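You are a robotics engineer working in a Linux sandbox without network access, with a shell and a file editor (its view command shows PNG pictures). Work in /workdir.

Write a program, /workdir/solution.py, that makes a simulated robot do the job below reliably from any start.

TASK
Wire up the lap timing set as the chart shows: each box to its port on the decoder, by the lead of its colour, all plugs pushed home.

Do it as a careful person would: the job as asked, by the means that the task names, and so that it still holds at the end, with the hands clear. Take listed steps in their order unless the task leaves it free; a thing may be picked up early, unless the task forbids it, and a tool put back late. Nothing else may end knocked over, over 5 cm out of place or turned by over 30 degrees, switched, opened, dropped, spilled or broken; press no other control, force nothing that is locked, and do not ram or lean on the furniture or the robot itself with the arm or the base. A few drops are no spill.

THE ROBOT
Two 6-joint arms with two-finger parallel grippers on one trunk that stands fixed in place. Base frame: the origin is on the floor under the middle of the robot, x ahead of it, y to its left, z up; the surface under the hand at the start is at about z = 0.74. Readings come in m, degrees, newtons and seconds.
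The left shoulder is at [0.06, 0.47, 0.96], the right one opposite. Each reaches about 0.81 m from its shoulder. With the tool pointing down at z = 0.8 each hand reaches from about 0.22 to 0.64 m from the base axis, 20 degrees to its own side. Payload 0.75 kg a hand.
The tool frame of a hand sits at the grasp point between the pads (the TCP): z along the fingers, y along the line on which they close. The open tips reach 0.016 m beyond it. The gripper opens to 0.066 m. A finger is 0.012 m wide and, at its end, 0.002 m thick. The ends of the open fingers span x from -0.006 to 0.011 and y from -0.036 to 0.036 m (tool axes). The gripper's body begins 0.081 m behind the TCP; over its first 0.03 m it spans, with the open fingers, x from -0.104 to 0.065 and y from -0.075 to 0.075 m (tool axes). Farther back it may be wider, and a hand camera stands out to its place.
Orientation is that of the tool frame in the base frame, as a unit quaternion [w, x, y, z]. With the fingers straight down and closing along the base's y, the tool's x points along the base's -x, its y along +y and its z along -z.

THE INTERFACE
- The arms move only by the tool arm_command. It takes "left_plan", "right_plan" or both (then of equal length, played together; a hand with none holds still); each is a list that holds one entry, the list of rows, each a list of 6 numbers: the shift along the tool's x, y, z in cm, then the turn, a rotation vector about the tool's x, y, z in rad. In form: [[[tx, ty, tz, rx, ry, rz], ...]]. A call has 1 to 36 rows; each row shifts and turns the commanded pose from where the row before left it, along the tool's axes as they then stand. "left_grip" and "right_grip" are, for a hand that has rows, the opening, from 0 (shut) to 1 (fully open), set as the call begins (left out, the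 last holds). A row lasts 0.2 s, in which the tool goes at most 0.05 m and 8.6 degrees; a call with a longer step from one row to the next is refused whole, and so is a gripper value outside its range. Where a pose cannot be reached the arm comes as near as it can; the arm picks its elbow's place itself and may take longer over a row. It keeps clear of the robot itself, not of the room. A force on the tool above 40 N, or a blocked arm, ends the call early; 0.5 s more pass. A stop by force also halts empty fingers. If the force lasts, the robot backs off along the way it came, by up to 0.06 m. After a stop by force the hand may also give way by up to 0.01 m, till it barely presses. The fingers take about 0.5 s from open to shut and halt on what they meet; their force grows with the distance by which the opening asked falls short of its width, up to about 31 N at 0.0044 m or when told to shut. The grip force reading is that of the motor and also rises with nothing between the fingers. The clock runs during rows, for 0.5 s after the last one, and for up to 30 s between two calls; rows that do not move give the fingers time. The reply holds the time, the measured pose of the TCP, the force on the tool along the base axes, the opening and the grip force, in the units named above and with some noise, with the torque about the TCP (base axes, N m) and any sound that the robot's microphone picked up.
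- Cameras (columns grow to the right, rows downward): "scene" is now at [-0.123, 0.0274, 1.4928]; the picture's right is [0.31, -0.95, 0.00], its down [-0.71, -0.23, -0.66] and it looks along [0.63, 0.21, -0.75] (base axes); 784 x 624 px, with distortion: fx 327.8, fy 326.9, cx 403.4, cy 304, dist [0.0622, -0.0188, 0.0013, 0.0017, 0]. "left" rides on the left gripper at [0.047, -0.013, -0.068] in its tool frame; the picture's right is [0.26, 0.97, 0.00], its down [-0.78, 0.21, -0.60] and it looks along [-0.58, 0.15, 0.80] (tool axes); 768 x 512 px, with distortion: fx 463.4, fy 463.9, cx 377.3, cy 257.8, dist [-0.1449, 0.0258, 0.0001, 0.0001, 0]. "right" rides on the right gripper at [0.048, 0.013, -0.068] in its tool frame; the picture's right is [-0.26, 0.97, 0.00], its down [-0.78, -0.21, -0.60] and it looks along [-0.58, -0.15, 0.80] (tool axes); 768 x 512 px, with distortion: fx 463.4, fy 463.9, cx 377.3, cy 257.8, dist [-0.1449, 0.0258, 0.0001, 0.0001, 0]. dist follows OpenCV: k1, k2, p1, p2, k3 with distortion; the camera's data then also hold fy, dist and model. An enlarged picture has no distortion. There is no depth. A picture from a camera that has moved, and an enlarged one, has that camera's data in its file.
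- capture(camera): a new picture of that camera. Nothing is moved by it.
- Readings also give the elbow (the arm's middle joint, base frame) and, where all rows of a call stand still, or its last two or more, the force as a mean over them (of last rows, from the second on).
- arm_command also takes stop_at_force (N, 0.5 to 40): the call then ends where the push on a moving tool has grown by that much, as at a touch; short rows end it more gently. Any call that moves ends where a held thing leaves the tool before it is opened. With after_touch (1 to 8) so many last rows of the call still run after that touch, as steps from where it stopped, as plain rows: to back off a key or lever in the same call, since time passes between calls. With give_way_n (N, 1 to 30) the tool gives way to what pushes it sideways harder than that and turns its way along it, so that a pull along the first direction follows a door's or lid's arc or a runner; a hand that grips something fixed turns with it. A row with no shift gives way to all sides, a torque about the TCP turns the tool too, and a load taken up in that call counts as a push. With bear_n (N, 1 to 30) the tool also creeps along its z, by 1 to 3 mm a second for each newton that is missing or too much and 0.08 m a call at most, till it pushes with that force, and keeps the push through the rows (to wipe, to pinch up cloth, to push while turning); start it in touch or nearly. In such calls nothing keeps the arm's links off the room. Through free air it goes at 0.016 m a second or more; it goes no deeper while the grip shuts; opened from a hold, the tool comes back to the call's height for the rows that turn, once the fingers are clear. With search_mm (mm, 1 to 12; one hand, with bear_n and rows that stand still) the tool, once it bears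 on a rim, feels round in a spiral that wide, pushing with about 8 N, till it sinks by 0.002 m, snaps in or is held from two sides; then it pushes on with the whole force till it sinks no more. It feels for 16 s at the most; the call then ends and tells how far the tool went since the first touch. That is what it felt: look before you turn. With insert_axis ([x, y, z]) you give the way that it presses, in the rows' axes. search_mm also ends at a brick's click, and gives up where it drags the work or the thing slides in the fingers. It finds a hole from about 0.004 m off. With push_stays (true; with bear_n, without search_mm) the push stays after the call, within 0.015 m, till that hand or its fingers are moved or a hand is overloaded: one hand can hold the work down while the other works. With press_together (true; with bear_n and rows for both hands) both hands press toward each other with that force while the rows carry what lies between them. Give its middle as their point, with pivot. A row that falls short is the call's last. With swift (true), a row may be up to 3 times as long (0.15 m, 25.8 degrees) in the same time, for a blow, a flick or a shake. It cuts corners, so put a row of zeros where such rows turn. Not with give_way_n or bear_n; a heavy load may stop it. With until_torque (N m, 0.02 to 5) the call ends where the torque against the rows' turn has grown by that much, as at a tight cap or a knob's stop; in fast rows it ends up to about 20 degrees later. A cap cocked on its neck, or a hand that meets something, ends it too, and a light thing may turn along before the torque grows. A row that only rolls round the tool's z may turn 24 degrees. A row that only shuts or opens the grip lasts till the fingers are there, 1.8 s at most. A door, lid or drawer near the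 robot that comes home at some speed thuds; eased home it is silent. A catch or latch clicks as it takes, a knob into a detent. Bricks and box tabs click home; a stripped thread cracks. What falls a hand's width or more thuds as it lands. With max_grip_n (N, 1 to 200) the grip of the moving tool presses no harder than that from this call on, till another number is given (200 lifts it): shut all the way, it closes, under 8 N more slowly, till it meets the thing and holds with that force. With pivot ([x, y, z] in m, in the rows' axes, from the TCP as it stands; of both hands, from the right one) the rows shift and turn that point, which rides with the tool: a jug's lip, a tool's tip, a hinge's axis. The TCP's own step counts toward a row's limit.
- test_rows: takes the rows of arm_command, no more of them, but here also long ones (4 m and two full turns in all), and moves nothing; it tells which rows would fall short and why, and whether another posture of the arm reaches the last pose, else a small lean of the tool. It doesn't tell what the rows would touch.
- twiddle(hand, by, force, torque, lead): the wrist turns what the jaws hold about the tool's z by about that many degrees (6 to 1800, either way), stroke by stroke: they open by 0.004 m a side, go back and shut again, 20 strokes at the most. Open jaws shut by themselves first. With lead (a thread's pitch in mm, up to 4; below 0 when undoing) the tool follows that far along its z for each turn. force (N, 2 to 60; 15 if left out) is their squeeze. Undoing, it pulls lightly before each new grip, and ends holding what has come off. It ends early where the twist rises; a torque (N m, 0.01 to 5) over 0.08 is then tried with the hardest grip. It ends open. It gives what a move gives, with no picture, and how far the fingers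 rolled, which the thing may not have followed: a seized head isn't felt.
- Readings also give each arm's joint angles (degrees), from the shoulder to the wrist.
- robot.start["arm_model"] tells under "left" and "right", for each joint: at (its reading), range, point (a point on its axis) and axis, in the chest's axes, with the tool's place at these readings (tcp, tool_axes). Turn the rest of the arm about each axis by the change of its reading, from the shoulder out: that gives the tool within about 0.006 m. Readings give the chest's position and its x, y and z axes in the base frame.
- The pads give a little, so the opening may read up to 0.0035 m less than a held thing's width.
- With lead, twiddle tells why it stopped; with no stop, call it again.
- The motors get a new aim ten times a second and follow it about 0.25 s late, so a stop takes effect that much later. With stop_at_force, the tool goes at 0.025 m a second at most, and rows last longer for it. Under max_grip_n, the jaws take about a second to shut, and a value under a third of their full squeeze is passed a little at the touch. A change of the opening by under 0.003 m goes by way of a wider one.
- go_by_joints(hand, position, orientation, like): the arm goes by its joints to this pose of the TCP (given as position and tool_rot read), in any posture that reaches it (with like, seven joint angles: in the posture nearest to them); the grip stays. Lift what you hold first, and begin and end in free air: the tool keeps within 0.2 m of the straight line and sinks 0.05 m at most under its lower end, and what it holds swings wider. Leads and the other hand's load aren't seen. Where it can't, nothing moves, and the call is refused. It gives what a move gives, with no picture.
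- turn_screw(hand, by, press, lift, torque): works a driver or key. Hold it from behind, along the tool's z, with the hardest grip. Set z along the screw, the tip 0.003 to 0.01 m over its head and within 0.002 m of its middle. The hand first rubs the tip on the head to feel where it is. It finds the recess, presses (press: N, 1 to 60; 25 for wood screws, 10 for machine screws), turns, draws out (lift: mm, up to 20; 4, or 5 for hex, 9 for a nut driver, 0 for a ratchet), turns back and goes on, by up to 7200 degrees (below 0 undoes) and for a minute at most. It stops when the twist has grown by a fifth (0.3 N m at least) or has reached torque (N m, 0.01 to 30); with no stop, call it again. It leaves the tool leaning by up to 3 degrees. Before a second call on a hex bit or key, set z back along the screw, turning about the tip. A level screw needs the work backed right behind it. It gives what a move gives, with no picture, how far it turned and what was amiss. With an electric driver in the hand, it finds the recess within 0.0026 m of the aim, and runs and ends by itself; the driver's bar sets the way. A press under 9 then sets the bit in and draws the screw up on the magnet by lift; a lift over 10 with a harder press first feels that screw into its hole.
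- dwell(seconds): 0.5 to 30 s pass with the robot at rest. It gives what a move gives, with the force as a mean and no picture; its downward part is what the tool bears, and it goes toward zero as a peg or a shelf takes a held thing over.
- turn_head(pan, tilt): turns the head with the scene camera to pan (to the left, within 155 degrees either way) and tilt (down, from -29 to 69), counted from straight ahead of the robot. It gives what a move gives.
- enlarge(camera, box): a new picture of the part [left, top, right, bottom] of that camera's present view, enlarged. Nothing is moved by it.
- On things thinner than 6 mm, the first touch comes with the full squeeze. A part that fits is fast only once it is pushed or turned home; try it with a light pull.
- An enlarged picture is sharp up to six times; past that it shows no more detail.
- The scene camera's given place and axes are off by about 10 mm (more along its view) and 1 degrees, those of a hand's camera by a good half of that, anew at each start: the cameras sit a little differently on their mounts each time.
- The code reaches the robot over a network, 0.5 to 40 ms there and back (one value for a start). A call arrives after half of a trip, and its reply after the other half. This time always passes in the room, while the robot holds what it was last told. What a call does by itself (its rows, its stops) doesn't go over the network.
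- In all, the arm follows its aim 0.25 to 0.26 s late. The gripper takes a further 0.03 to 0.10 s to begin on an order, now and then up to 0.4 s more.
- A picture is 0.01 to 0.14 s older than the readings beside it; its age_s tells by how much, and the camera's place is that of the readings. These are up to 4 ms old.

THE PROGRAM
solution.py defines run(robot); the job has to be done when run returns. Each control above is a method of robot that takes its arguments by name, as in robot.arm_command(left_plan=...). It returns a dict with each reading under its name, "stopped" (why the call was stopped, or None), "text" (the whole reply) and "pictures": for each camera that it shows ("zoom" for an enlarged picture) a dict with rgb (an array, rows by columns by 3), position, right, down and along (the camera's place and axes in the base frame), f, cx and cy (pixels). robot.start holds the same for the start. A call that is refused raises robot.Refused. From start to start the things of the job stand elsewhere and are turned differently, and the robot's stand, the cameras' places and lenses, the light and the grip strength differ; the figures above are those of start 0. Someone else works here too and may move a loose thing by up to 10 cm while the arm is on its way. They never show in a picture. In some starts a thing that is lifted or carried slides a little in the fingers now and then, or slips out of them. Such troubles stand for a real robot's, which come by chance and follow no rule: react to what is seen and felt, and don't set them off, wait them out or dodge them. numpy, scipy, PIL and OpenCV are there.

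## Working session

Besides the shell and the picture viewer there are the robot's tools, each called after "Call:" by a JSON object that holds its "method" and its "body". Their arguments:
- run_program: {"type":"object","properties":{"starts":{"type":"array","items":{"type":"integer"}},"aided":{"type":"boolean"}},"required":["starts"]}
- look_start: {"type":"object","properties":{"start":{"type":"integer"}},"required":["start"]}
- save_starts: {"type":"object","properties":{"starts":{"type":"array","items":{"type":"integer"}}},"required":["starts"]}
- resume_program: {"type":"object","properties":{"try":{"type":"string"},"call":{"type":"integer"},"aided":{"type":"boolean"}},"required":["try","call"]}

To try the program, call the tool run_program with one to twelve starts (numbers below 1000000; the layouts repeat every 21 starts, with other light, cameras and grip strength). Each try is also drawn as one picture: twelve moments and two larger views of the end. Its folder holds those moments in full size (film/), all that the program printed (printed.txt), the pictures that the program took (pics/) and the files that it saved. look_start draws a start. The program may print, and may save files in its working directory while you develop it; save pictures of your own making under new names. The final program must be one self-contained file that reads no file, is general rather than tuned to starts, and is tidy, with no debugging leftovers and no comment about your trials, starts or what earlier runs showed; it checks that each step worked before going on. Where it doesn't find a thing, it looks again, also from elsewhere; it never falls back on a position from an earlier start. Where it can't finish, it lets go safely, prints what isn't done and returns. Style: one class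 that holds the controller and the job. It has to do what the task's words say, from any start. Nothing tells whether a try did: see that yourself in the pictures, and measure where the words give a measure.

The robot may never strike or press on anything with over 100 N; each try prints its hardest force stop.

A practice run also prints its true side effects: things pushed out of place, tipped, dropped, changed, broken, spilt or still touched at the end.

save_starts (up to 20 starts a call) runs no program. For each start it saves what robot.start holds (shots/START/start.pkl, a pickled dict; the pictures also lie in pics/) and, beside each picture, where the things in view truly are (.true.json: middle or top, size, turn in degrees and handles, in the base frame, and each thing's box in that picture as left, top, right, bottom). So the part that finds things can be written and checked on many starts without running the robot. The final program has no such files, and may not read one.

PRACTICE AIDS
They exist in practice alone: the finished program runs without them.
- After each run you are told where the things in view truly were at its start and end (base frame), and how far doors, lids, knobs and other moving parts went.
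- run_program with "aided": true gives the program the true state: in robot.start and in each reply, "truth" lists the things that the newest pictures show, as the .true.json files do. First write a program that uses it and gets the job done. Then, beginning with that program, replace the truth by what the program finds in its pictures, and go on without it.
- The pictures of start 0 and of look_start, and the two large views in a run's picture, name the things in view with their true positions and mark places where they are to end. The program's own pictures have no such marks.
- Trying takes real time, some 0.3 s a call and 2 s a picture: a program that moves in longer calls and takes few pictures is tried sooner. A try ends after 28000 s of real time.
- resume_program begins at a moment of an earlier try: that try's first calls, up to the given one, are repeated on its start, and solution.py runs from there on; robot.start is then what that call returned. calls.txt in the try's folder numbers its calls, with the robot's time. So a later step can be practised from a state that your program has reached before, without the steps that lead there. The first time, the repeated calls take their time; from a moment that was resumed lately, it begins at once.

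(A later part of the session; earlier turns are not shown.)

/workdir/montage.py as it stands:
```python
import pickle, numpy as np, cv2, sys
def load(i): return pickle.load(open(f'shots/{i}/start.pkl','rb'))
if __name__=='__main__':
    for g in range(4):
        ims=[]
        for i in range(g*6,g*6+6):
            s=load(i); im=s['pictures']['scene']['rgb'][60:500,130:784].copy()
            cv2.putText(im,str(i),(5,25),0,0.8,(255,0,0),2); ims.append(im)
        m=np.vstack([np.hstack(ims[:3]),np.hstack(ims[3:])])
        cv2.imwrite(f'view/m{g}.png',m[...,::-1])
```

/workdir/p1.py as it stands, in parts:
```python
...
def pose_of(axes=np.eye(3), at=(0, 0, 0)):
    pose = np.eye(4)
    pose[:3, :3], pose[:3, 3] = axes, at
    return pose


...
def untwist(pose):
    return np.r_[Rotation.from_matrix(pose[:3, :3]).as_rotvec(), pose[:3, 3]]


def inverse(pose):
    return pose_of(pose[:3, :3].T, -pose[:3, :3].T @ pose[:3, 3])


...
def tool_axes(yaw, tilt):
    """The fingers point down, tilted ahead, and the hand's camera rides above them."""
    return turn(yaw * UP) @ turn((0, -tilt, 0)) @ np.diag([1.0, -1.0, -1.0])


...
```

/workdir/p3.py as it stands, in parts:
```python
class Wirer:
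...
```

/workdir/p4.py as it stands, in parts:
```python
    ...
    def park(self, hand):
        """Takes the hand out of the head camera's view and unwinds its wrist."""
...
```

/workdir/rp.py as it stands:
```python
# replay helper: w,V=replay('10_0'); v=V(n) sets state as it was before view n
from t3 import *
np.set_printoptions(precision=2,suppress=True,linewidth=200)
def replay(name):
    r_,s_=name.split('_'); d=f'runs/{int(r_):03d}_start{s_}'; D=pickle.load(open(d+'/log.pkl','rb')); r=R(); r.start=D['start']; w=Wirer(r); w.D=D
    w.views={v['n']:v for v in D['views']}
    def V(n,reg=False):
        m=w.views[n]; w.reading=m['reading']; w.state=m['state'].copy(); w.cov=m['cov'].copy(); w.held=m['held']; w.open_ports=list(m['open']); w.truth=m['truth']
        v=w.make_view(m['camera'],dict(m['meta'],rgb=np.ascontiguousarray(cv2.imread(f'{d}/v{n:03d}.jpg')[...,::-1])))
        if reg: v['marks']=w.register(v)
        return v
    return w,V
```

```bash
cd /workdir; cat k2.py; cat k3.py; cat t3.py; sed -n '/^62 JOB/,/^85 JOB/p' runs/010_start0/trace.txt | cut -c1-200
```

```text
from rp import *
for name,true in(('10_0',(.530,.0495,.785)),('10_1',(.530,-.050,.785))):
    w,V=replay(name)
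    print([untwist(inverse(w.chain[h]['tool'])@w.tcp(h))*1000 for h in HANDS])
    for n,m in w.views.items():
        if m['held'] is None or n>310: continue
        v=V(n,True); h=v['camera']; P=w.camera_pose(v)@inverse(w.camera_in_tool(h,w.state))@w.held
        c,t=min(((t['name'].split()[0],t) for t in w.truth if t['name'].endswith('plug')),key=lambda a:np.linalg.norm(a[1]['centre']-P[:3,3]))
        sh,share=fit_plug(v,inverse(w.camera_in_tool(h,w.state))@w.held,c,IN_HAND,45); P=P@twist(sh)
        if P[2,3]>.81: continue
        e=carry(inverse(w.rack())@P,((LEADS[c]['pin'][0]-.01)/2,0,0))-(np.array(t['centre'])-true)
        print(n,h[0],c,v['marks'],'rest',untwist(v['rest'])[3:]*1000,'local',w.state[LOCAL[h]][3:]*1000,'rack err',(w.state[:3]-true)*1000,np.degrees(w.state[3]).round(2),'rel err',e*1000,'age',v.get('age_s'))
from rp import *
for name,h,lim in(('10_0','left',999),('10_0','right',117),('10_1','left',87),('10_1','right',368)):
    w,V=replay(name); X=[];Y=[];G=[];Q=[]
    for l in w.D['log']:
        if l.get('hand')==h and not l['rep']['stopped'] and l['n']<lim:
            T,Jm=forward(w.chain[h],l['q'],True); W=np.r_[l['rep'][h+'_wrist_torque'],l['rep'][h+'_wrist_force']]
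            X.append(l['aim']-l['q']); Y.append(-Jm.T@W); G.append(Jm[5]); Q.append(l['q'])
    X,Y,G=map(np.array,(X,Y,G)); print(name,h,len(X))
    for j in range(6):
        A=np.c_[Y[:,j],G[:,j],np.ones(len(X))]; c=np.linalg.lstsq(A,X[:,j],rcond=None)[0]; res=X[:,j]-A@c
        print('  j',j,'deg/Nm %.3f'%np.degrees(c[0]),'grav deg/m %.2f'%np.degrees(c[1]),'const %.2f'%np.degrees(c[2]),'res %.2f of %.2f'%(np.degrees(res.std()),np.degrees(X[:,j].std())),'tau',np.percentile(Y[:,j],[5,25,50,75,95]))
w,V=replay('10_0')
for l in w.D['log'][38:60]:
    if 'hand' in l:
        h=l['hand']; T,Jm=forward(w.chain[h],l['q'],True); W=np.r_[l['rep'][h+'_wrist_torque'],l['rep'][h+'_wrist_force']]
        print(l['n'],'move',np.degrees(l['q']-l['q0'])[:3],'lag',np.degrees(l['aim']-l['q'])[[0,1,2,4]],'tau',(-Jm.T@W))
import pickle,glob,time,numpy as np
exec(open('p1.py').read()+open('p3.py').read()+open('p4.py').read())
from montage import load
np.set_printoptions(precision=3,suppress=True,linewidth=200)
class R: pass
def new(s):
    r=R(); r.start=load(s); return Wirer(r)
def V(w,d,n):
    f=glob.glob(f'runs/{d}/{n:02d}_*.pkl')[0]; r=pickle.load(open(f,'rb')); w.reading=r['state']; cam=f.split('/')[-1][3:-4].split('_')[0]
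    return w.make_view(cam,list(r['pictures'].values())[0])
if __name__=='__main__':
    for s in range(12):
        w=new(s); t=time.time(); print(s,[w.register(V(w,f'009_start{s}',n)) for n in(2,1,3)],w.state[:3],np.degrees(w.state[3]).round(1),np.degrees(w.state[4:7]),w.state[7:10],round(time.time()-t,1))
    w=new(0); [w.register(V(w,'009_start0',n)) for n in(2,1,3)]
    for h,ns in(('left',range(18,30)),('right',range(44,56))):
        t=time.time(); print([w.register(V(w,'006_start0',n)) for n in ns],time.time()-t)
        print(np.degrees(w.state[OFFSETS[h]]),np.degrees(w.state[MOUNT[h]][:3]),w.mount[h][:3,:3]@w.state[MOUNT[h]][3:]*1000,w.state[FOOT[h]]*1000,w.state[RACK])
62 JOB ('green', 'box') right [ 462.  -242.2] 4
63     drive r [ 452 -244  838] err [-1.4  2.8 -6.1] rot 0.9 q [ 39  20 122 104 -20 108] dq [ 0.5  0.6 -0.5] F [-2.6, 0.3, 4.5] 
64   look marks 8
64   spot [ 460.2 -242.5  745.6] yaw 10 pitch 2 TRUTH err [ 2.1 -3.2 -1.3] yaw 10 tilt 90
65     drive r [ 450 -248  787] err [-1.6  5.   0.5] rot 0.9 q [ 37  26 124  71 -17 137] dq [0.  0.7 0.2] F [-0.2, 0.2, 4.5] 
66   look marks 0
66   spot [ 460.7 -242.7  745.7] yaw 10 pitch -0 TRUTH err [ 2.7 -3.4 -1.3] yaw 10 tilt 90
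67     drive r [ 450 -249  766] err [-3.4  2.6 -1. ] rot 0.8 q [ 37  30 124  62 -18 146] dq [0.1 0.7 0.3] F [-7.1, -5.3, 7.5] 
68     drive r [ 452 -250  767] err [-1.3  0.7 -1.1] rot 0.7 q [ 36  30 124  62 -18 146] dq [ 0.5  0.7 -0.2] F [-7.3, -2.5, 5.2] 
69     drive r [ 450 -250  751] err [-2.7  2.8 -0.7] rot 1.2 q [ 37  32 123  56 -18 152] dq [-0.4  1.3  0.5] F [-6.3, -6.6, 8.0] 
70   grip 0.0 0.0125
71     drive r [ 449 -242  842] err [-1.  -0.6 -6.1] rot 0.9 q [ 37  18 124 103 -14 104] dq [ 0.5  0.5 -0.3] F [-0.5, 2.0, -6.3] 
72   look marks 9
72   held share 0.81 [-0.  -3.6 -1.8] [1.1 0.1 0.3] gap 0.0125 TRUTH err [ 3.1 -1.5 -1.3] yaw 9 tilt 89
73     drive r [ 465 -272  804] err [-3.8  1.9  0.8] rot 1.2 q [ 33  23 122 104 -16 108] dq [-1.2  1.3  1.5] F [-9.4, -5.7, 5.7] 
74   look marks 5
74   held share 0.88 [-0.   1.   0.3] [ 0.1  0.  -0.2] gap 0.0125 TRUTH err [ 2.9 -0.1 -1.3] yaw 1 tilt 86
75     drive r [ 482 -273  792] err [-1.7  3.8  0.4] rot 0.9 q [ 32  27 119  98 -16 113] dq [-0.5  0.6  1.1] F [-9.9, -4.0, 7.1] 
76     drive r [ 483 -275  792] err [ 0.6  3.8 -0.9] rot 1.0 q [ 32  27 118  97 -16 114] dq [-1.4  0.8  1.8] F [-9.6, -5.5, 6.2] 
77     drive r [ 483 -276  791] err [-0.1  2.8  0.4] rot 0.7 q [ 32  27 118  99 -16 111] dq [ 0.9  0.5 -0.5] F [11.5, 6.0, -9.1] 
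78     drive r [ 489 -273  792] err [-0.4  2.8 -0.3] rot 0.8 q [ 32  28 117 101 -16 110] dq [0.4 0.2 0.5] F [-10.2, -5.4, 5.1] 
79   push True tip [-2.5  2.6 -0.4] -> [15.7  1.9 -3.1] [('snap', ' it sank and bears again, or is held from two')]
80   grip 0.027 0.0275
81     drive r [ 485 -271  824] err [-0.3 -0.2  0.4] rot 0.6 q [ 31  22 117 118 -17  92] dq [-2.2  0.7  2. ] F [12.2, 6.0, -7.9] 
82     drive r [ 340 -470 1000] err [-1.8 -1.7  8.7] rot 2.1 q [ 15 -37 142 148 -43  52] dq [ 1.   0.6 -1.3] F [11.4, 2.6, 2.0] 
85 SURVEY [29, 11, 11] r(383,426,16|1.4) r(396,363,8|1.4) y(476,196,-12|1.4) w(449,72,16|1.4) w(467,11,16|1.4) b(388,-71,12|1.4) b(404,-133,8|1.4) g(452,-179,12|1.4)
85 JOB ('blue', 'box') right [ 404.  -133.2] 8
```

```bash
cd /workdir; python3 k2.py 2>&1 | cut -c1-220 | head -60; python3 - <<'E'
import pickle
D=pickle.load(open('/workdir/runs/010_start0/log.pkl','rb'))
v=[v for v in D['views'] if v['n']>50][0]; print(v['truth'][:3])
E
```

```text
[array([ 0.2 ,  0.6 ,  0.05, -0.  ,  0.1 ,  0.2 ]), array([-0.2 , -1.05, -0.35,  0.2 ,  0.1 ,  0.  ])]
52 l yellow 17 rest [1.21 1.04 0.22] local [ 0.02  0.06 -0.25] rack err [ 2.44 -2.85 -1.01] -0.14 rel err [ 0.53 -0.73  0.25] age 0.107
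74 r green 5 rest [-0.4   1.88 -0.57] local [-0.16 -0.24  0.12] rack err [ 2.48 -2.81 -0.68] -0.13 rel err [ 0.45  0.65 -0.43] age 0.091
98 r blue 9 rest [-0.47  1.57 -0.41] local [-0.41  0.5  -0.08] rack err [ 2.68 -2.6  -0.74] -0.11 rel err [-0.42 -0.19 -1.85] age 0.091
139 l yellow 0 rest [1.23 0.6  0.37] local [0. 0. 0.] rack err [ 2.65 -2.41 -0.77] -0.09 rel err [ 0.69 -0.61  0.69] age 0.088
162 l red 18 rest [ 1.11  0.81 -0.04] local [-0.02 -0.12  0.16] rack err [ 2.67 -2.42 -0.72] -0.09 rel err [ 0.18 -0.27  0.35] age 0.112
183 l red 7 rest [ 1.03  0.81 -0.  ] local [-0.83 -0.39 -0.16] rack err [ 3.1  -2.73 -0.69] -0.12 rel err [-0.65 -0.3  -0.07] age 0.112
204 l red 23 rest [0.98 0.7  0.26] local [-0.03 -0.02  0.03] rack err [ 3.23 -2.81 -0.62] -0.14 rel err [ 0.06 -0.1  -0.09] age 0.107
226 l red 7 rest [1.05 0.77 0.37] local [ 0.14 -0.21 -0.26] rack err [ 3.24 -2.7  -0.73] -0.13 rel err [-0.2   0.32  0.61] age 0.106
250 r white 7 rest [-0.37  1.78 -0.44] local [ 0.18  0.28 -0.34] rack err [ 3.65 -2.33 -0.43] -0.08 rel err [ 0.73  0.47 -2.24] age 0.092
259 r white 0 rest [-0.29  1.48 -0.25] local [0. 0. 0.] rack err [ 3.65 -2.33 -0.43] -0.08 rel err [ 1.71  0.85 -5.62] age 0.107
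[array([ 0. , -0.4, -0.5, -0.1,  0. , -0.2]), array([ 0.3 , -0.4 , -0.85, -0.2 , -0.2 , -0.1 ])]
53 r blue 10 rest [-0.73  0.84 -0.46] local [ 0.1  -0.06  0.05] rack err [-7.47 -4.03 -1.17] -0.37 rel err [ 0.64  1.26 -3.14] age 0.038
75 l yellow 14 rest [ 0.35  1.35 -0.19] local [-0.07 -0.11  0.26] rack err [-7.43 -3.68 -1.17] -0.33 rel err [ 0.08  0.21 -0.03] age 0.032
82 l yellow 7 rest [-0.22  1.44 -0.18] local [ 0.05 -0.04  0.28] rack err [-7.4  -3.62 -1.18] -0.33 rel err [-0.26  0.33 -0.38] age 0.053
90 l yellow 15 rest [-0.03  1.36 -0.27] local [-0.04  0.23  0.28] rack err [-7.41 -3.54 -1.17] -0.33 rel err [ 1.31 -0.38 -2.66] age 0.052
119 l yellow 3 rest [ 0.08  1.57 -0.07] local [0.33 0.01 0.13] rack err [-7.43 -3.49 -1.18] -0.3 rel err [ 0.42 -0.56 -1.12] age 0.054
139 r green 4 rest [-0.82  0.53 -0.43] local [ 0.04 -0.02 -0.06] rack err [-7.52 -3.47 -1.15] -0.31 rel err [ 0.85  0.56 -2.43] age 0.042
162 r blue 21 rest [-0.61  0.69 -0.3 ] local [0.11 0.12 0.1 ] rack err [-7.55 -3.49 -1.2 ] -0.31 rel err [ 0.41  0.13 -2.  ] age 0.052
186 l yellow 0 rest [0.13 1.65 0.03] local [0. 0. 0.] rack err [-7.84 -3.34 -1.24] -0.29 rel err [ 0.52 -0.51 -1.34] age 0.031
207 r blue 9 rest [-0.79  0.52 -0.27] local [ 0.34  0.11 -0.04] rack err [-7.92 -3.3  -1.26] -0.3 rel err [ 0.28  0.96 -1.28] age 0.027
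234 l red 12 rest [0.27 1.55 0.06] local [-0.09  0.07  0.34] rack err [-7.84 -3.32 -1.28] -0.3 rel err [ 0.28 -0.34 -0.37] age 0.023
239 l red 14 rest [ 0.33  1.43 -0.01] local [-0.19  0.4   0.3 ] rack err [-7.89 -3.21 -1.32] -0.29 rel err [ 0.92 -0.36 -0.3 ] age 0.038
248 l red 13 rest [ 0.01  1.38 -0.27] local [0.04 0.29 0.27] rack err [-7.91 -3.13 -1.33] -0.29 rel err [ 0.45 -0.06 -0.58] age 0.049
273 l red 7 rest [0.08 1.23 0.13] local [ 0.09 -0.23 -0.27] rack err [-8.03 -3.2  -1.3 ] -0.27 rel err [ 0.24 -0.18 -0.76] age 0.027
294 r green 6 rest [-0.8   0.65 -0.39] local [0.23 0.04 0.25] rack err [-8.03 -3.25 -1.29] -0.27 rel err [ 0.81  0.7  -0.7 ] age 0.046
[{'name': 'yellow lead', 'centre': [0.36, 0.198, 0.756], 'corners': [[0.449, 0.207, 0.746], [0.332, 0.267, 0.742], [0.311, 0.151, 0.752], [0.435, 0.148, 0.799]], 'top_z': 0.799}, {'name': 'yellow plug', 'centre': [0.48, 0.197, 0.747], 'size': [0.014, 0.014, 0.07], 'yaw': -108.0, 'tilt': 90, 'foot_top_z': [0.74, 0.754]}, {'name': 'yellow plug', 'centre': [0.468, 0.148, 0.8], 'size': [0.014, 0.014, 0.07], 'yaw': -90.0, 'tilt': 91, 'foot_top_z': [0.792, 0.808]}]
```

```bash
cd /workdir
cat > solution.py <<'E'
import sys; sys.path.insert(0,'/workdir')
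from dev import *
def run(robot):
    w=Wirer(robot); h='left'; w.park('left'); w.park('right')
    def test(*Ts):
        rows=[]; c=w.command[h]
        for T in Ts:
            s=untwist(inverse(c)@T); rows.append(np.r_[100*s[3:],s[:3]].tolist()); c=T
        return robot.test_rows(left_plan=[rows])
    P=lambda x,y,z,yaw,tilt:pose_of(tool_axes(np.radians(yaw),np.radians(tilt)),(x,y,z))
    r=test(P(.4,.2,.85,0,40),P(.4,.2,.755,0,40)); print({k:v for k,v in r.items()})
    r=test(P(.4,.2,.85,0,40),*[P(x,.2,.755,0,40) for x in(.4,.37,.34,.31,.28,.25)]); print({k:v for k,v in r.items()})
    r=test(P(.4,.2,.85,0,40),*[P(.5,y,.785,0,40) for y in(.1,0,-.05,-.1)]); print(r['text'])
    print([k for k in w.reading])
E
```

```text
(no output)
```

Call:
{"method": "run_program", "body": {"starts": [1]}}

```text
start 1: the program ran to its end; ended at 16 s after 5 calls; force stops 0; side effects: none; picture: runs/012_start1/film.png
truly, at the start (base frame, m): yellow lead middle [0.338, 0.115, 0.743]; yellow plug middle [0.434, 0.197, 0.747], turned -64.0 degrees; yellow plug middle [0.462, 0.139, 0.747], turned -64.0 degrees; red lead middle [0.341, 0.308, 0.743]; red plug middle [0.439, 0.372, 0.747], turned -73.0 degrees; red plug middle [0.457, 0.311, 0.747], turned -73.0 degrees; blue lead middle [0.347, -0.282, 0.743]; blue plug middle [0.448, -0.236, 0.746], turned -72.0 degrees; blue plug middle [0.467, -0.297, 0.746], turned -72.0 degrees; green lead middle [0.254, -0.375, 0.74]; green plug middle [0.37, -0.359, 0.747], turned -97.0 degrees; green plug middle [0.363, -0.42, 0.747], turned -97.0 degrees; white lead middle [0.342, -0.128, 0.743]; white plug middle [0.449, -0.078, 0.747], turned -81.0 degrees; white plug middle [0.46, -0.141, 0.747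], turned -81.0 degrees
truly, at the end (base frame, m): yellow lead middle [0.338, 0.115, 0.743]; yellow plug middle [0.434, 0.197, 0.747], turned -64.0 degrees; yellow plug middle [0.462, 0.139, 0.747], turned -64.0 degrees; red lead middle [0.341, 0.308, 0.743]; red plug middle [0.439, 0.372, 0.747], turned -73.0 degrees; red plug middle [0.457, 0.311, 0.747], turned -73.0 degrees; blue lead middle [0.347, -0.282, 0.743]; blue plug middle [0.448, -0.236, 0.746], turned -72.0 degrees; blue plug middle [0.467, -0.297, 0.746], turned -72.0 degrees; green lead middle [0.254, -0.375, 0.74]; green plug middle [0.37, -0.359, 0.747], turned -97.0 degrees; green plug middle [0.363, -0.42, 0.747], turned -97.0 degrees; white lead middle [0.342, -0.128, 0.743]; white plug middle [0.449, -0.078, 0.747], turned -81.0 degrees; white plug middle [0.46, -0.141, 0.747], turned -81.0 degrees
{'stopped': None, 'text': 'every row is in reach', 'every row is in reach': '', 'pictures': {}}
{'stopped': None, 'text': "left hand would fall short: row 5, 6, 7 (row 5: the arm would meet the robot's body; short by 0.027 m and 0.0 degrees; no clear posture reaches the last pose from here)", 'left hand would fall short': "row 5, 6, 7 (row 5: the arm would meet the robot's body; short by 0.027 m and 0.0 degrees; no clear posture reaches the last pose from here)", 'pictures': {}}
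left hand would fall short: row 4, 5 (row 4: joint 2 at its end (1 is at the shoulder); short by 0.012 m and 0.0 degrees; no clear posture reaches the last pose from here)
['stopped', 'text', 'time_s', 'left_position', 'left_tool_rot', 'left_wrist_force', 'left_wrist_torque', 'left_finger_gap', 'left_gripper_force', 'left_joint angles', 'left_elbow', 'right_position', 'right_tool_rot', 'right_wrist_force', 'right_wrist_torque', 'right_finger_gap', 'right_gripper_force', 'right_joint angles', 'right_elbow', "right joints allow a turn about the tool's z of", 'chest position', 'chest axes', 'head pan, tilt', 'pictures']
```

```bash
cd /workdir; cat > solution.py <<'E'
import sys; sys.path.insert(0,'/workdir')
from dev import *
import re
def run(robot):
    w=Wirer(robot); h='left'; w.park('left'); w.park('right')
    def test(*Ts):
        rows=[]; c=w.command[h]
        for T in Ts:
            s=untwist(inverse(c)@T); rows.append(np.r_[100*s[3:],s[:3]].tolist()); c=T
        return robot.test_rows(left_plan=[rows])['text']
    P=lambda x,y,z,yaw,tilt:pose_of(tool_axes(np.radians(yaw),np.radians(tilt)),(x,y,z))
    xs=np.arange(.44,.17,-.01); out=open('map.txt','w'); R=[]
    for tilt in(40,20,0):
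      for z in(.755,.80,.875):
        for yaw in(-60,-30,0,30,60):
            line=[]
            for y in(-.05,.05,.15,.25,.35,.45,.55):
                t=test(*[P(x,y,z,yaw,tilt) for x in xs]); m=re.search(r'row ([\d, ]+) \(row (\d+): ([^;]*);',t); R.append((tilt,z,yaw,y,t))
                if not m: line.append('   ok '); continue
                rows=[int(a) for a in m[1].split(',')]; why='B' if 'body' in m[3] else m[3][6] if m[3].startswith('joint') else '?'
                good=[x for i,x in enumerate(xs) if i+1 not in rows]
                line.append('%s%2d-%2d'%(why,round(min(good)*100),round(max(good)*100)) if good else why+' none')
            print(tilt,z,'%4d'%yaw,' '.join(line),file=out,flush=True)
    pickle.dump(R,open('map.pkl','wb'))
E
```

```text
(no output)
```

Call:
{"method": "run_program", "body": {"starts": [1]}}

```text
start 1: the program ran to its end; ended at 23 s after 317 calls; force stops 0; side effects: none; picture: runs/013_start1/film.png
truly, at the start (base frame, m): yellow lead middle [0.338, 0.115, 0.743]; yellow plug middle [0.434, 0.197, 0.747], turned -64.0 degrees; yellow plug middle [0.462, 0.139, 0.747], turned -64.0 degrees; red lead middle [0.341, 0.308, 0.743]; red plug middle [0.439, 0.372, 0.747], turned -73.0 degrees; red plug middle [0.457, 0.311, 0.747], turned -73.0 degrees; blue lead middle [0.347, -0.282, 0.743]; blue plug middle [0.448, -0.236, 0.746], turned -72.0 degrees; blue plug middle [0.467, -0.297, 0.746], turned -72.0 degrees; green lead middle [0.254, -0.375, 0.74]; green plug middle [0.37, -0.359, 0.747], turned -97.0 degrees; green plug middle [0.363, -0.42, 0.747], turned -97.0 degrees; white lead middle [0.342, -0.128, 0.743]; white plug middle [0.449, -0.078, 0.747], turned -81.0 degrees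; white plug middle [0.46, -0.141, 0.747], turned -81.0 degrees
truly, at the end (base frame, m): yellow lead middle [0.338, 0.115, 0.743]; yellow plug middle [0.434, 0.197, 0.747], turned -64.0 degrees; yellow plug middle [0.462, 0.139, 0.747], turned -64.0 degrees; red lead middle [0.341, 0.308, 0.743]; red plug middle [0.439, 0.372, 0.747], turned -73.0 degrees; red plug middle [0.457, 0.311, 0.747], turned -73.0 degrees; blue lead middle [0.347, -0.282, 0.743]; blue plug middle [0.448, -0.236, 0.746], turned -72.0 degrees; blue plug middle [0.467, -0.297, 0.746], turned -72.0 degrees; green lead middle [0.254, -0.375, 0.74]; green plug middle [0.37, -0.359, 0.747], turned -97.0 degrees; green plug middle [0.363, -0.42, 0.747], turned -97.0 degrees; white lead middle [0.342, -0.128, 0.743]; white plug middle [0.449, -0.078, 0.747], turned -81.0 degrees; white plug middle [0.46, -0.141, 0.747], turned -81.0 degrees
```

```bash
cd /workdir; cat runs/013_start1/map.txt; python3 - <<'E'
import pickle,re,collections
R=pickle.load(open('/workdir/runs/013_start1/map.pkl','rb'))
print(collections.Counter(re.sub(r'[\d.,]+','#',t[4].split('(',1)[-1]) for t in R).most_common(12))
E
```

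```text
40 0.755  -60 428-38 628-32 6 none 428-43 428-37 4 none 4 none
40 0.755  -30 B33-44 B33-44 B33-44 B33-44 ? none 433-43 4 none
40 0.755    0 B34-44 B34-44 B34-44 B34-44 634-44 6 none ? none
40 0.755   30 2 none B33-44 B33-44 B33-44 B33-44 634-44 638-44
40 0.755   60 2 none 228-38 B28-44 B28-44 B28-44 B28-44 631-44
40 0.8  -60 428-37 ?29-37 B28-44 428-37 4 none 4 none 4 none
40 0.8  -30 B33-44 B33-44 B33-44 B33-44 ? none 433-35 4 none
40 0.8    0 B34-44 B34-44 B34-44 B34-44 B34-44 636-44 B34-44
40 0.8   30 2 none B33-44 B33-44 B33-44 B33-44 B33-44 B33-44
40 0.8   60 2 none 228-40 B28-44 B28-44 B28-44 B28-44 B28-44
40 0.875  -60 418-36 418-31 418-26 4 none 4 none 4 none 4 none
40 0.875  -30    ok     ok     ok     ok  430-32 4 none 4 none
40 0.875    0    ok     ok     ok     ok  B22-44 B32-44 4 none
40 0.875   30 218-31    ok     ok     ok     ok  B27-44 B31-44
40 0.875   60 5 none 518-36    ok     ok     ok  B23-44 B25-44
20 0.755  -60 427-36 427-32 4 none 4 none 4 none 4 none 4 none
20 0.755  -30 B31-44 B31-44 B31-44 B31-44 431-32 4 none 4 none
20 0.755    0 232-42 B32-44 B32-44 B32-44 B32-44 ?39-44 432-32
20 0.755   30 231-34 B31-44 B31-44 B31-44 B31-44 B31-44 B31-44
20 0.755   60 2 none B27-44 B27-44 B27-44 B27-44 B27-44 B27-44
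20 0.8  -60 424-35 424-31 425-26 4 none 4 none 4 none 4 none
20 0.8  -30 B23-44 B23-44 B23-44 B23-44 4 none 4 none 4 none
20 0.8    0 221-43 B21-44 B21-44 B21-44 B23-44 B31-44 4 none
20 0.8   30 223-36 B23-44 B23-44 B24-44 B24-44 B28-44 B31-44
20 0.8   60 224-27 B24-44 B24-44 B24-44 B25-44 B26-44 B26-44
20 0.875  -60 418-34 418-29 418-24 418-18 4 none 4 none 4 none
20 0.875  -30    ok     ok     ok  418-42 422-25 4 none 4 none
20 0.875    0 218-42    ok     ok     ok     ok  B26-44 4 none
20 0.875   30 ?18-34    ok     ok     ok     ok  B21-44 B25-44
20 0.875   60 518-22    ok     ok     ok     ok  B22-44 B21-44
0 0.755  -60 4 none 4 none 4 none 426-30 426-32 425-30 425-26
0 0.755  -30 4 none 4 none 424-25 423-30 426-32 428-30 423-26
0 0.755    0 2 none 4 none 421-25 421-31 421-32 429-31 4 none
0 0.755   30 2 none 4 none 424-25 424-31 423-32 427-31 4 none
0 0.755   60 2 none 4 none 4 none 426-31 426-32 426-31 425-27
0 0.8  -60 4 none 4 none 4 none 4 none 4 none 4 none 4 none
0 0.8  -30 4 none 4 none 4 none 423-23 4 none 4 none 4 none
0 0.8    0 4 none 4 none 4 none 420-23 420-23 4 none 4 none
0 0.8   30 2 none 4 none 4 none 423-23 423-23 4 none 4 none
0 0.8   60 2 none 4 none 4 none 4 none 4 none 4 none 4 none
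0 0.875  -60 4 none 4 none 4 none 4 none 4 none 4 none 4 none
0 0.875  -30 2 none 4 none 4 none 4 none 4 none 4 none 4 none
0 0.875    0 4 none 4 none 4 none 4 none 4 none 4 none 4 none
0 0.875   30 4 none 4 none 4 none 4 none 4 none 4 none 4 none
0 0.875   60 4 none 4 none 4 none 4 none 4 none 4 none 4 none
[('row #: joint # at its end (# is at the shoulder); short by # m and # degrees; no clear posture reaches the last pose from here)', 131), ("row #: the arm would meet the robot's body; short by # m and # degrees; no clear posture reaches the last pose from here)", 85), ('row #: joint # at its end (# is at the shoulder); short by # m and # degrees; another posture of the arm reaches the last pose)', 38), ('every row is in reach', 30), ('row #: joint # # at its end (# is at the shoulder); short by # m and # degrees; no clear posture reaches the last pose from here)', 6), ('row #: joint # at its end (# is at the shoulder); short by # m and # degrees; no clear posture reaches the last pose from here; it does with the tool turned by [# # #] degrees about the base axes)', 6), ("row #: the arm can't take that pose from this posture; short by # m and # degrees; no clear posture reaches the last pose from here)", 5), ('row #: joint # at its end (# is at the shoulder); short by # m and # degrees; no clear posture reaches the last pose from here; it does with the tool turned by [# # -#] degrees about the base axes)', 3), ("row #: the arm would meet the robot's body; short by # m and # degrees; no clear posture reaches the last pose from here; it does with the tool turned by [# # #] degrees about the base axes)", 3), ('row #: joint # at its end (# is at the shoulder); short by # m and # degrees; no clear posture reaches the last pose from here; it does with the tool turned by [-#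 -# -#] degrees about the base axes)', 1), ("row #: the arm would meet the robot's body; short by # m and # degrees; no clear posture reaches the last pose from here; it does with the tool turned by [-# # #] degrees about the base axes)", 1), ('row #: joint # at its end (# is at the shoulder); short by # m and # degrees; no clear posture reaches the last pose from here; it does with the tool turned by [-# # -#] degrees about the base axes)', 1)]
```

```bash
cd /workdir
python3 k3.py 2>&1 | cut -c1-170 | head -48; python3 - <<'E'
import pickle
D=pickle.load(open('/workdir/runs/010_start1/log.pkl','rb'))
print(D['start']['arm_model']['left'])
E
```

```text
10_0 left 86
  j 0 deg/Nm -0.069 grav deg/m 0.00 const 0.16 res 0.34 of 0.35 tau [-1.26 -0.57  0.03  0.82  1.71]
  j 1 deg/Nm 0.409 grav deg/m -1.03 const -0.59 res 0.50 of 0.94 tau [-3.   -0.46  0.92  1.85  2.79]
  j 2 deg/Nm 0.145 grav deg/m 2.13 const 0.22 res 0.37 of 0.55 tau [-3.61 -2.96 -1.19  2.19  3.3 ]
  j 3 deg/Nm 0.023 grav deg/m 33.57 const 2.36 res 1.28 of 1.53 tau [-0.79 -0.56 -0.08  0.27  0.51]
  j 4 deg/Nm 0.109 grav deg/m -2.62 const -0.59 res 0.38 of 0.45 tau [-2.46 -0.41  0.3   1.16  2.1 ]
  j 5 deg/Nm 4.764 grav deg/m 130735.66 const -2.54 res 1.39 of 1.47 tau [-0.12 -0.09 -0.06  0.04  0.09]
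10_0 right 39
  j 0 deg/Nm -0.001 grav deg/m 0.00 const -0.01 res 0.32 of 0.32 tau [-1.31 -0.54  0.04  0.52  2.17]
  j 1 deg/Nm 0.436 grav deg/m -1.29 const -0.48 res 0.53 of 0.92 tau [-2.84 -1.16  0.41  1.43  2.34]
  j 2 deg/Nm 0.131 grav deg/m 2.72 const 0.61 res 0.31 of 0.49 tau [-4.36 -3.08 -1.62  2.41  3.73]
  j 3 deg/Nm -0.511 grav deg/m 7.21 const 0.45 res 0.75 of 0.79 tau [-0.84 -0.45 -0.25  0.3   0.48]
  j 4 deg/Nm 0.117 grav deg/m -2.99 const -0.34 res 0.55 of 0.60 tau [-2.38 -0.43  0.28  0.85  2.33]
  j 5 deg/Nm 1.450 grav deg/m 50716.40 const -1.28 res 0.80 of 0.81 tau [-0.08 -0.07 -0.04  0.04  0.08]
10_1 left 24
  j 0 deg/Nm 0.033 grav deg/m 0.00 const -0.01 res 0.18 of 0.18 tau [-1.87 -0.71  1.08  1.65  2.34]
  j 1 deg/Nm 0.444 grav deg/m -2.52 const -0.95 res 0.63 of 0.85 tau [-1.93 -0.44  0.05  0.4   1.41]
  j 2 deg/Nm 0.137 grav deg/m 2.59 const 0.72 res 0.33 of 0.52 tau [-3.98 -3.77 -2.95  1.6   3.22]
  j 3 deg/Nm -0.226 grav deg/m -0.80 const -0.27 res 0.54 of 0.55 tau [-0.79 -0.59 -0.48  0.09  0.54]
  j 4 deg/Nm 0.021 grav deg/m -3.93 const -0.21 res 0.26 of 0.33 tau [-2.29 -0.57  2.01  2.57  2.82]
  j 5 deg/Nm -3.763 grav deg/m 25545.83 const 0.79 res 0.40 of 0.44 tau [-0.08 -0.06 -0.02  0.04  0.06]
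10_1 right 83
  j 0 deg/Nm 0.004 grav deg/m 0.00 const 0.12 res 0.46 of 0.46 tau [-1.43 -0.66 -0.14  0.63  1.63]
  j 1 deg/Nm 0.360 grav deg/m 0.60 const 0.17 res 0.59 of 0.90 tau [-2.74 -1.11  0.59  1.82  3.06]
  j 2 deg/Nm 0.140 grav deg/m 2.81 const 0.75 res 0.32 of 0.53 tau [-4.3  -2.86  0.56  2.39  3.39]
  j 3 deg/Nm 0.176 grav deg/m 5.30 const 0.41 res 0.99 of 1.01 tau [-0.86 -0.6  -0.    0.26  0.55]
  j 4 deg/Nm 0.151 grav deg/m -0.93 const -0.42 res 0.54 of 0.58 tau [-2.04 -0.44  0.21  0.84  2.48]
  j 5 deg/Nm -0.602 grav deg/m 62374.94 const -2.44 res 0.97 of 1.03 tau [-0.09 -0.06 -0.03  0.05  0.07]
39 move [ 34.8   61.03 -31.95] lag [ 0.4   0.8   0.31 -0.44] tau [-0.35  3.48  2.91  0.31 -0.07 -0.08]
41 move [-0.14  6.22  1.  ] lag [ 0.25  0.75  0.67 -0.33] tau [-0.36  2.33  1.71  0.04  0.29 -0.16]
43 move [-0.03  3.    0.64] lag [ 0.14  0.95  0.04 -0.5 ] tau [-0.07  2.96  2.19  0.13  0.07 -0.12]
44 move [-0.2   0.08 -0.17] lag [ 0.06  0.91 -0.54 -0.5 ] tau [ 0.17  1.11 -2.69 -0.26  0.35  0.05]
45 move [-0.13  0.05 -0.47] lag [ 0.1   0.87 -0.45 -0.4 ] tau [ 0.54  1.86 -1.23 -0.22  0.21 -0.06]
46 move [ 0.53  2.16 -0.37] lag [ 0.32  1.02 -0.5  -0.7 ] tau [ 0.89  1.85 -1.98 -0.37  0.33 -0.12]
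47 move [-0.66  0.41 -0.4 ] lag [ 0.18  0.6  -0.27 -0.5 ] tau [ 1.09  1.14 -3.06 -0.32  0.3   0.07]
49 move [  0.22 -12.06   0.71] lag [-0.06 -1.91 -0.44 -0.37] tau [-0.38 -3.57 -1.15 -0.07 -0.38  0.08]
51 move [ 3.11  7.1  -5.37] lag [ 0.12  0.69 -0.84 -0.36] tau [ 1.7   0.3  -3.39 -0.7   1.36 -0.06]
53 move [-2.    3.53 -4.05] lag [-0.09  0.64 -0.44  0.14] tau [ 1.14  0.74 -3.44 -0.49  2.04  0.09]
54 move [-0.06  0.22 -0.12] lag [-0.08  0.55 -0.34  0.04] tau [ 0.74  0.73 -3.13 -0.56  1.77 -0.01]
55 move [-0.81  0.36 -1.01] lag [ 0.07  0.59 -0.27 -0.06] tau [ 1.08  0.37 -3.73 -0.58  2.04  0.04]
58 move [ 2.56 -6.28  5.5 ] lag [-0.08 -1.49 -0.1  -0.42] tau [-1.08 -1.7   3.32  0.39 -2.43 -0.06]
59 move [-33.53 -69.94  43.54] lag [ 1.23  0.07 -0.38 -1.64] tau [-1.1   0.15  3.8   0.39 -2.55  0.04]
{'at': [51.61, 15.88, 0.0, 69.71, 0.06, 95.18, 51.54], 'range': [[-175.0, 175.0], [-104.0, 70.0], [0.0, 0.0], [2.0, 178.0], [-175.0, 175.0], [-105.0, 126.0], [-175.0, 175.0]], 'point': [[0.06, 0.47, -0.048], [0.06, 0.47, 0.0], [0.06, 0.47, 0.0], [0.1466, 0.3608, 0.2722], [0.2704, 0.2045, 0.2876], [0.3323, 0.1263, 0.2953], [0.3314, 0.1274, 0.1906]], 'axis': [[0.0, 0.0, -1.0], [0.7838, 0.6211, 0.0], [0.0, 0.0, 0.0], [0.7838, 0.6211, 0.0], [-0.6192, 0.7814, -0.0768], [0.7838, 0.621, -0.001], [0.0092, -0.01, 0.9999]], 'slides': [False, False, False, False, False, False, False], 'tcp': [0.3306, 0.1283, 0.0956], 'tool_axes': [[-1.0, 0.0005, 0.0084], [0.0005, 1.0, 0.01], [-0.0084, 0.01, -0.9999]]}
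```

```bash
cd /workdir; sed -n '/^305 JOB/,/^344 JOB/p' runs/010_start1/trace.txt | cut -c1-180; sed -n '312,322p' runs/010_start1/calls.txt | cut -c1-200
```

```text
305 JOB ('red', 'decoder') left [430.    3.7] -44
306     drive l [427  17 841] err [ -6.2   1.4 -12. ] rot 1.5 q [ 54  35  93 155 -15  29] dq [-0.4  0.2 -0.1] F [-0.3, 0.1, 4.9] 
307   look marks 4
307   spot [429.4   3.6 743.1] yaw -47 pitch -2 TRUTH err [-7.6 -3.4 -3.9] yaw -46 tilt 90
308     drive l [428  18 792] err [-0.9  0.5 -0.6] rot 0.5 q [ 52  40  93 151  -8  31] dq [ 1.6 -0.4 -1.8] F [-4.0, 4.5, 4.8] 
309   look marks 0
309   spot [428.8   4.2 744.7] yaw -47 pitch -2 TRUTH err [-8.2 -2.8 -2.3] yaw -46 tilt 90
310     drive l [429  18 771] err [-0.2  0.8 -0.3] rot 0.4 q [ 52  43  93 136  -6  47] dq [ 1.  -0.3 -1.2] F [-5.2, 8.4, 7.9] 
311     drive l [429  18 757] err [ 0.6  0.3 -1. ] rot 0.6 q [ 52  45  93 122  -6  60] dq [ 1.8 -0.4 -2.2] F [-4.4, 7.1, 9.0] 
312   grip 0.0 0.0124
313     drive l [427  18 845] err [-1.1 -1.2 -2.8] rot 0.4 q [ 53  34  93 163 -15  18] dq [-0.9 -0.1  0.6] F [2.1, -3.9, -8.6] 
314   look marks 8
314   held share 0.84 [0.  1.  0.3] [0.1 0.  0.8] gap 0.0124 TRUTH err [-6.7 -1.9 -1.8] yaw -46 tilt 90
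315     drive l [464   4 805] err [-1.1 -0.3 -0.3] rot 0.5 q [ 60  53  65 130 -50  87] dq [-0.4  0.7  0.3] F [-8.7, 18.0, 4.1] 
316   look marks 14
316   held share 0.87 [ 0.  -4.1  0.6] [-0.2  0.1  0.4] gap 0.0124 TRUTH err [-7.4 -1.2 -2.4] yaw 0 tilt 93
317     drive l [482   3 794] err [ 2.  -1.9  1. ] rot 0.7 q [ 57  56  59 138 -50  78] dq [-0.5  0.4  0.3] F [-12.0, 17.6, 4.6] 
318     drive l [482   4 793] err [ 1.9 -1.6  2. ] rot 0.6 q [ 57  56  58 138 -51  78] dq [-0.2 -0.1  0.3] F [10.5, -17.6, -4.9] 
319     drive l [489   3 794] err [ 0.2 -0.2  0.3] rot 0.3 q [ 57  57  57 138 -51  77] dq [-0.5  0.1  0.4] F [-12.1, 18.0, 4.3] 
320   push False tip [-1.8 -0.2  0.5] -> [ 1.9 -1.  -5.3] [(None, 'the force on the tool passed its limit at 40 ')]
321     drive l [465   3 794] err [ 3.4 -0.3  4.6] rot 0.6 q [ 59  54  63 136 -50  81] dq [-0.3  0.1 -0.2] F [12.8, -20.3, -7.4] 
322   look marks 14
322   held share 0.86 [ 0.  -1.6 -0.6] [-0.9  0.2  1.1] gap 0.0124 TRUTH err [-7.6 -1.2 -1.5] yaw -1 tilt 98
323     drive l [483   3 793] err [ 2.7 -0.7  9.9] rot 1.4 q [ 57  56  58 140 -51  76] dq [-0.9  0.9  0.7] F [-12.4, 19.5, 2.8] 
324     drive l [482   6 792] err [ 2.6 -4.1  7.9] rot 1.5 q [ 57  56  57 140 -51  76] dq [-0.8  0.6  0.6] F [-5.4, 10.4, 3.3] 
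325     drive l [482   5 792] err [ 1.5 -1.8  0.2] rot 0.8 q [ 57  57  57 140 -51  76] dq [-0.8  0.6  0.7] F [-11.3, 19.7, 3.9] 
326     drive l [490   3 793] err [ 1.9 -1.1  2.5] rot 0.8 q [ 56  58  55 141 -52  74] dq [-0.6  0.4  0.1] F [-13.7, 19.3, 3.3] 
327   push False tip [-0.1 -1.4  2.9] -> [ 0.1 -6.6 -9.5] [(None, 'the force on the tool passed its limit at 40 ')]
328     drive l [466   3 793] err [ 0.9  0.9 -4.4] rot 0.2 q [ 58  55  61 139 -51  79] dq [-0.5  0.3  0.4] F [12.7, -20.2, -6.8] 
329   look marks 9
329   held share 0.78 [ 0.  -1.3 -0.3] [ 0.2 -0.2 -0.8] gap 0.0124 TRUTH err [-7.5 -1.7 -1.7] yaw 0 tilt 96
330     drive l [482   3 794] err [ 1.6 -2.2  1.4] rot 0.9 q [ 57  57  56 142 -52  74] dq [-0.9  0.5  0.6] F [-12.9, 20.3, 3.6] 
331     drive l [481   4 792] err [0.7 0.9 0.5] rot 0.6 q [ 57  57  56 142 -53  74] dq [-0.5 -0.3  0.6] F [13.8, -21.2, -6.8] 
332     drive l [482   2 793] err [ 3.4 -0.2  1.5] rot 0.6 q [ 57  57  55 143 -53  74] dq [-0.4 -0.1  0.3] F [-13.2, 18.9, 4.0] 
333     drive l [489   3 794] err [1.9 1.3 0.9] rot 0.7 q [ 56  58  54 143 -53  73] dq [-0.6  0.4  0.9] F [-13.8, 18.8, 4.6] 
334   push False tip [-0.   1.4  1.1] -> [ 1.3 -1.8 -4.9] [(None, 'the force on the tool passed its limit at 40 ')]
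335     drive l [465   3 794] err [ 0.2 -0.8  1.4] rot 0.5 q [ 58  55  60 141 -52  77] dq [-0.4  0.4  0.2] F [12.8, -20.1, -6.6] 
336     drive l [367   2 788] err [ 2.  -1.1  2.5] rot 1.0 q [ 68  47  78 135 -50  94] dq [-1.2  0.2  0.6] F [0.8, -2.4, 4.2] 
337     drive l [417   2 768] err [3.9 0.3 2. ] rot 0.7 q [ 62  53  70 136 -48  88] dq [-0.8  0.4  0.4] F [-9.1, 14.7, 5.1] 
338     drive l [417   2 758] err [ 3.4 -0.1  2.1] rot 0.9 q [ 63  54  70 135 -48  89] dq [-1.2  0.5  0.9] F [-4.5, 11.4, 5.8] 
339   grip 0.027 0.0274
340     drive l [397   3 792] err [ 2.5 -2.8  2.8] rot 1.0 q [ 65  48  74 135 -50  90] dq [-0.8  0.5 -0.1] F [8.9, -15.6, -8.1] 
341     drive l [ 340  470 1000] err [3.5 0.3 5.3] rot 2.4 q [ 14 -35 142 149 -41  52] dq [ 1.9  2.3 -2.1] F [8.9, -4.9, 2.9] 
344 SURVEY [23, 8, 10] y(452,162,-12|1.4) y(448,128,-32|1.4) r(430,-6,-20|1.4) w(443,-80,8|1.3) w(453,-143,8|1.4)
344 JOB ('white', 'box') right [ 453. -143.] 8
312 467.4 s arm_command
313 469.6 s arm_command
314 469.6 s capture
315 472.3 s arm_command
316 472.3 s capture
317 473.7 s arm_command
318 474.6 s arm_command
319 475.5 s arm_command
320 478.1 s arm_command
321 479.3 s arm_command
322 479.3 s capture
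```

```bash
cd /workdir; ls runs/005_start1 | head -8; cut -c1-150 runs/005_start1/printed.txt | head -70
```

```text
calls.txt
film
film.png
pics
printed.txt
solution.py
 cmd [-3. -3. -3. -3. -3. -3.] rd [-3.12 -0.84 -2.22 -2.52 -2.36 -3.37] ik [-3.18 -0.83 -2.18 -2.63 -2.37 -3.24] p [29.1 19.9 22.8] 7.1
 cmd [-2. -2. -2. -2. -2. -2.] rd [-2.12 -0.84 -2.02 -1.72 -2.26 -2.37] ik [-2.15 -0.81 -2.09 -1.56 -2.34 -2.47] p [22.6 12.9 20.7] 8.2
 cmd [-1.5 -1.5 -1.5 -1.5 -1.5 -1.5] rd [-1.62 -0.84 -1.22 -1.62 -1.86 -1.37] ik [-1.68 -0.83 -1.19 -1.85 -1.69 -1.25] p [16.9 11.  16. ] 9.3
 cmd [-1. -1. -1. -1. -1. -1.] rd [-1.22 -0.84 -0.62 -1.32 -0.86 -0.67] ik [-1.21 -0.81 -0.66 -1.14 -0.97 -0.84] p [11.3  7.6 11.8] 10.4
 cmd [-0.5 -0.5 -0.5 -0.5 -0.5 -0.5] rd [-0.72 -0.44 -0.22 -1.22 -0.46 -0.07] ik [-0.68 -0.37 -0.25 -1.19 -0.51  0.02] p [6.5 4.6 5.9] 11.6
 cmd [0. 0. 0. 0. 0. 0.] rd [-0.22  0.26  0.08 -0.12 -0.26  0.13] ik [-0.19  0.18  0.07 -0.04 -0.26  0.06] p [ 0.5  2.7 -1.7] 12.7
 cmd [0.25 0.25 0.25 0.25 0.25 0.25] rd [-0.02  0.46  0.28  0.38  0.24  0.13] ik [-0.08  0.4   0.25  0.5   0.26 -0.01] p [-2.   1.4 -5.2] 13.8
 cmd [0.5 0.5 0.5 0.5 0.5 0.5] rd [ 0.38  0.66  0.88 -0.42  0.44  1.53] ik [ 0.44  0.66  0.77 -0.36  0.31  1.48] p [-5.9  0.3 -9.1] 15.0
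 cmd [0.75 0.75 0.75 0.75 0.75 0.75] rd [0.58 1.06 0.88 0.68 0.74 0.73] ik [0.54 1.05 0.87 0.81 0.68 0.56] p [ -9.1  -0.4 -14.1] 16.2
 cmd [1. 1. 1. 1. 1. 1.] rd [0.88 1.16 1.18 0.68 0.74 1.53] ik [0.96 1.19 1.13 0.78 0.65 1.46] p [-12.4  -1.6 -16.5] 17.3
 cmd [1.1 1.1 1.1 1.1 1.1 1.1] rd [0.98 1.16 1.38 0.78 1.24 1.33] ik [0.95 1.19 1.31 1.11 1.22 1.03] p [-13.8  -2.6 -17.9] 18.4
 cmd [1.2 1.2 1.2 1.2 1.2 1.2] rd [0.98 1.16 1.58 0.68 1.34 1.53] ik [0.95 1.19 1.58 0.7  1.31 1.62] p [-14.5  -1.7 -18.9] 19.5
 cmd [1.3 1.3 1.3 1.3 1.3 1.3] rd [1.08 1.46 1.68 0.08 1.44 2.53] ik [1.09 1.47 1.68 0.14 1.41 2.38] p [-15.3  -2.2 -21.1] 20.7
 cmd [1.3 1.3 1.3 1.3 1.3 1.3] rd [1.08 1.46 1.78 0.08 1.44 2.53] ik [1.08 1.49 1.7  0.3  1.45 2.25] p [-15.6  -2.1 -21.5] 21.8
 cmd [1.3 1.3 1.3 1.3 1.3 1.3] rd [1.18 1.56 1.78 0.58 1.34 2.13] ik [1.13 1.51 1.8  0.67 1.4  1.99] p [-16.8  -1.7 -22.5] 23.1
 cmd [1.1 1.1 1.1 1.1 1.1 1.1] rd [1.18 1.56 1.78 0.98 1.14 1.43] ik [1.19 1.55 1.79 0.91 1.15 1.51] p [-17.3  -1.1 -23. ] 24.2
 cmd [0.9 0.9 0.9 0.9 0.9 0.9] rd [1.08 1.56 1.68 1.18 1.14 0.93] ik [1.14 1.58 1.64 1.32 1.   0.78] p [-17.   -0.8 -22.9] 25.4
 cmd [0.7 0.7 0.7 0.7 0.7 0.7] rd [0.88 1.56 1.58 1.08 1.04 0.63] ik [0.87 1.6  1.6  0.91 1.05 0.76] p [-15.    0.5 -22.4] 26.5
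 cmd [0.5 0.5 0.5 0.5 0.5 0.5] rd [0.58 1.56 1.18 0.18 0.74 1.13] ik [ 0.6   1.56  1.32 -0.05  0.88  1.45] p [-11.    1.2 -19.6] 27.6
 cmd [0.3 0.3 0.3 0.3 0.3 0.3] rd [0.58 1.56 0.98 0.38 0.34 0.33] ik [0.57 1.49 1.1  0.18 0.43 0.62] p [ -9.9   1.9 -18. ] 28.7
 cmd [0. 0. 0. 0. 0. 0.] rd [ 0.08  1.56  0.78  0.28  0.34 -0.37] ik [ 0.04  1.49  0.75  0.44  0.33 -0.5 ] p [ -6.2   4.2 -16.5] 29.9
 cmd [-0.3 -0.3 -0.3 -0.3 -0.3 -0.3] rd [-0.02  1.46  0.38 -0.12 -0.36 -0.27] ik [-0.02  1.52  0.31  0.16 -0.39 -0.42] p [ -3.4   5.  -14. ] 31.0
 cmd [-0.6 -0.6 -0.6 -0.6 -0.6 -0.6] rd [-0.42  1.46  0.38 -0.42 -0.36 -0.37] ik [-0.4   1.46  0.32 -0.48 -0.4  -0.38] p [ -0.7   7.4 -12.8] 32.1
 cmd [-1. -1. -1. -1. -1. -1.] rd [-0.82  1.06  0.08 -1.02 -0.46 -0.77] ik [-0.81  0.99  0.11 -1.19 -0.37 -0.58] p [ 3.8  8.3 -7.1] 33.2
 cmd [-1.5 -1.5 -1.5 -1.5 -1.5 -1.5] rd [-1.32  0.86 -1.02 -0.82 -1.46 -1.97] ik [-1.3   0.82 -1.09 -0.65 -1.43 -2.19] p [11.1 10.   0.3] 34.3
dwell cmd [-1.5 -1.5 -1.5 -1.5 -1.5 -1.5] rd [-1.32  0.56 -1.12 -1.62 -1.46 -1.37] ik [-1.36  0.51 -1.1  -1.76 -1.45 -1.25] p [13.4  9.8  4.3] 46.0
dwell cmd [-1.5 -1.5 -1.5 -1.5 -1.5 -1.5] rd [-1.42 -0.04 -1.12 -1.62 -1.56 -1.27] ik [-1.42 -0.03 -1.13 -1.68 -1.46 -1.3 ] p [14.3  9.5  8.8] 77.6
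 cmd [3. 3. 3. 3. 3. 3.] rd [2.98 3.46 2.78 2.68 2.84 3.43] ik [2.99 3.45 2.76 2.78 2.85 3.34] p [-36.7  -9.7 -44.9] 79.1
Traceback (most recent call last):
  File "solution.py", line 20, in run
    j.last=robot.arm_command(left_plan=[j.rows(h,poses)]); jq(q0,tag='dither')
           ~~~~~~~~~~~~~~~~~^^^^^^^^^^^^^^^^^^^^^^^^^^^^^
Refused: row 1 steps farther than a row can; nothing moved
```

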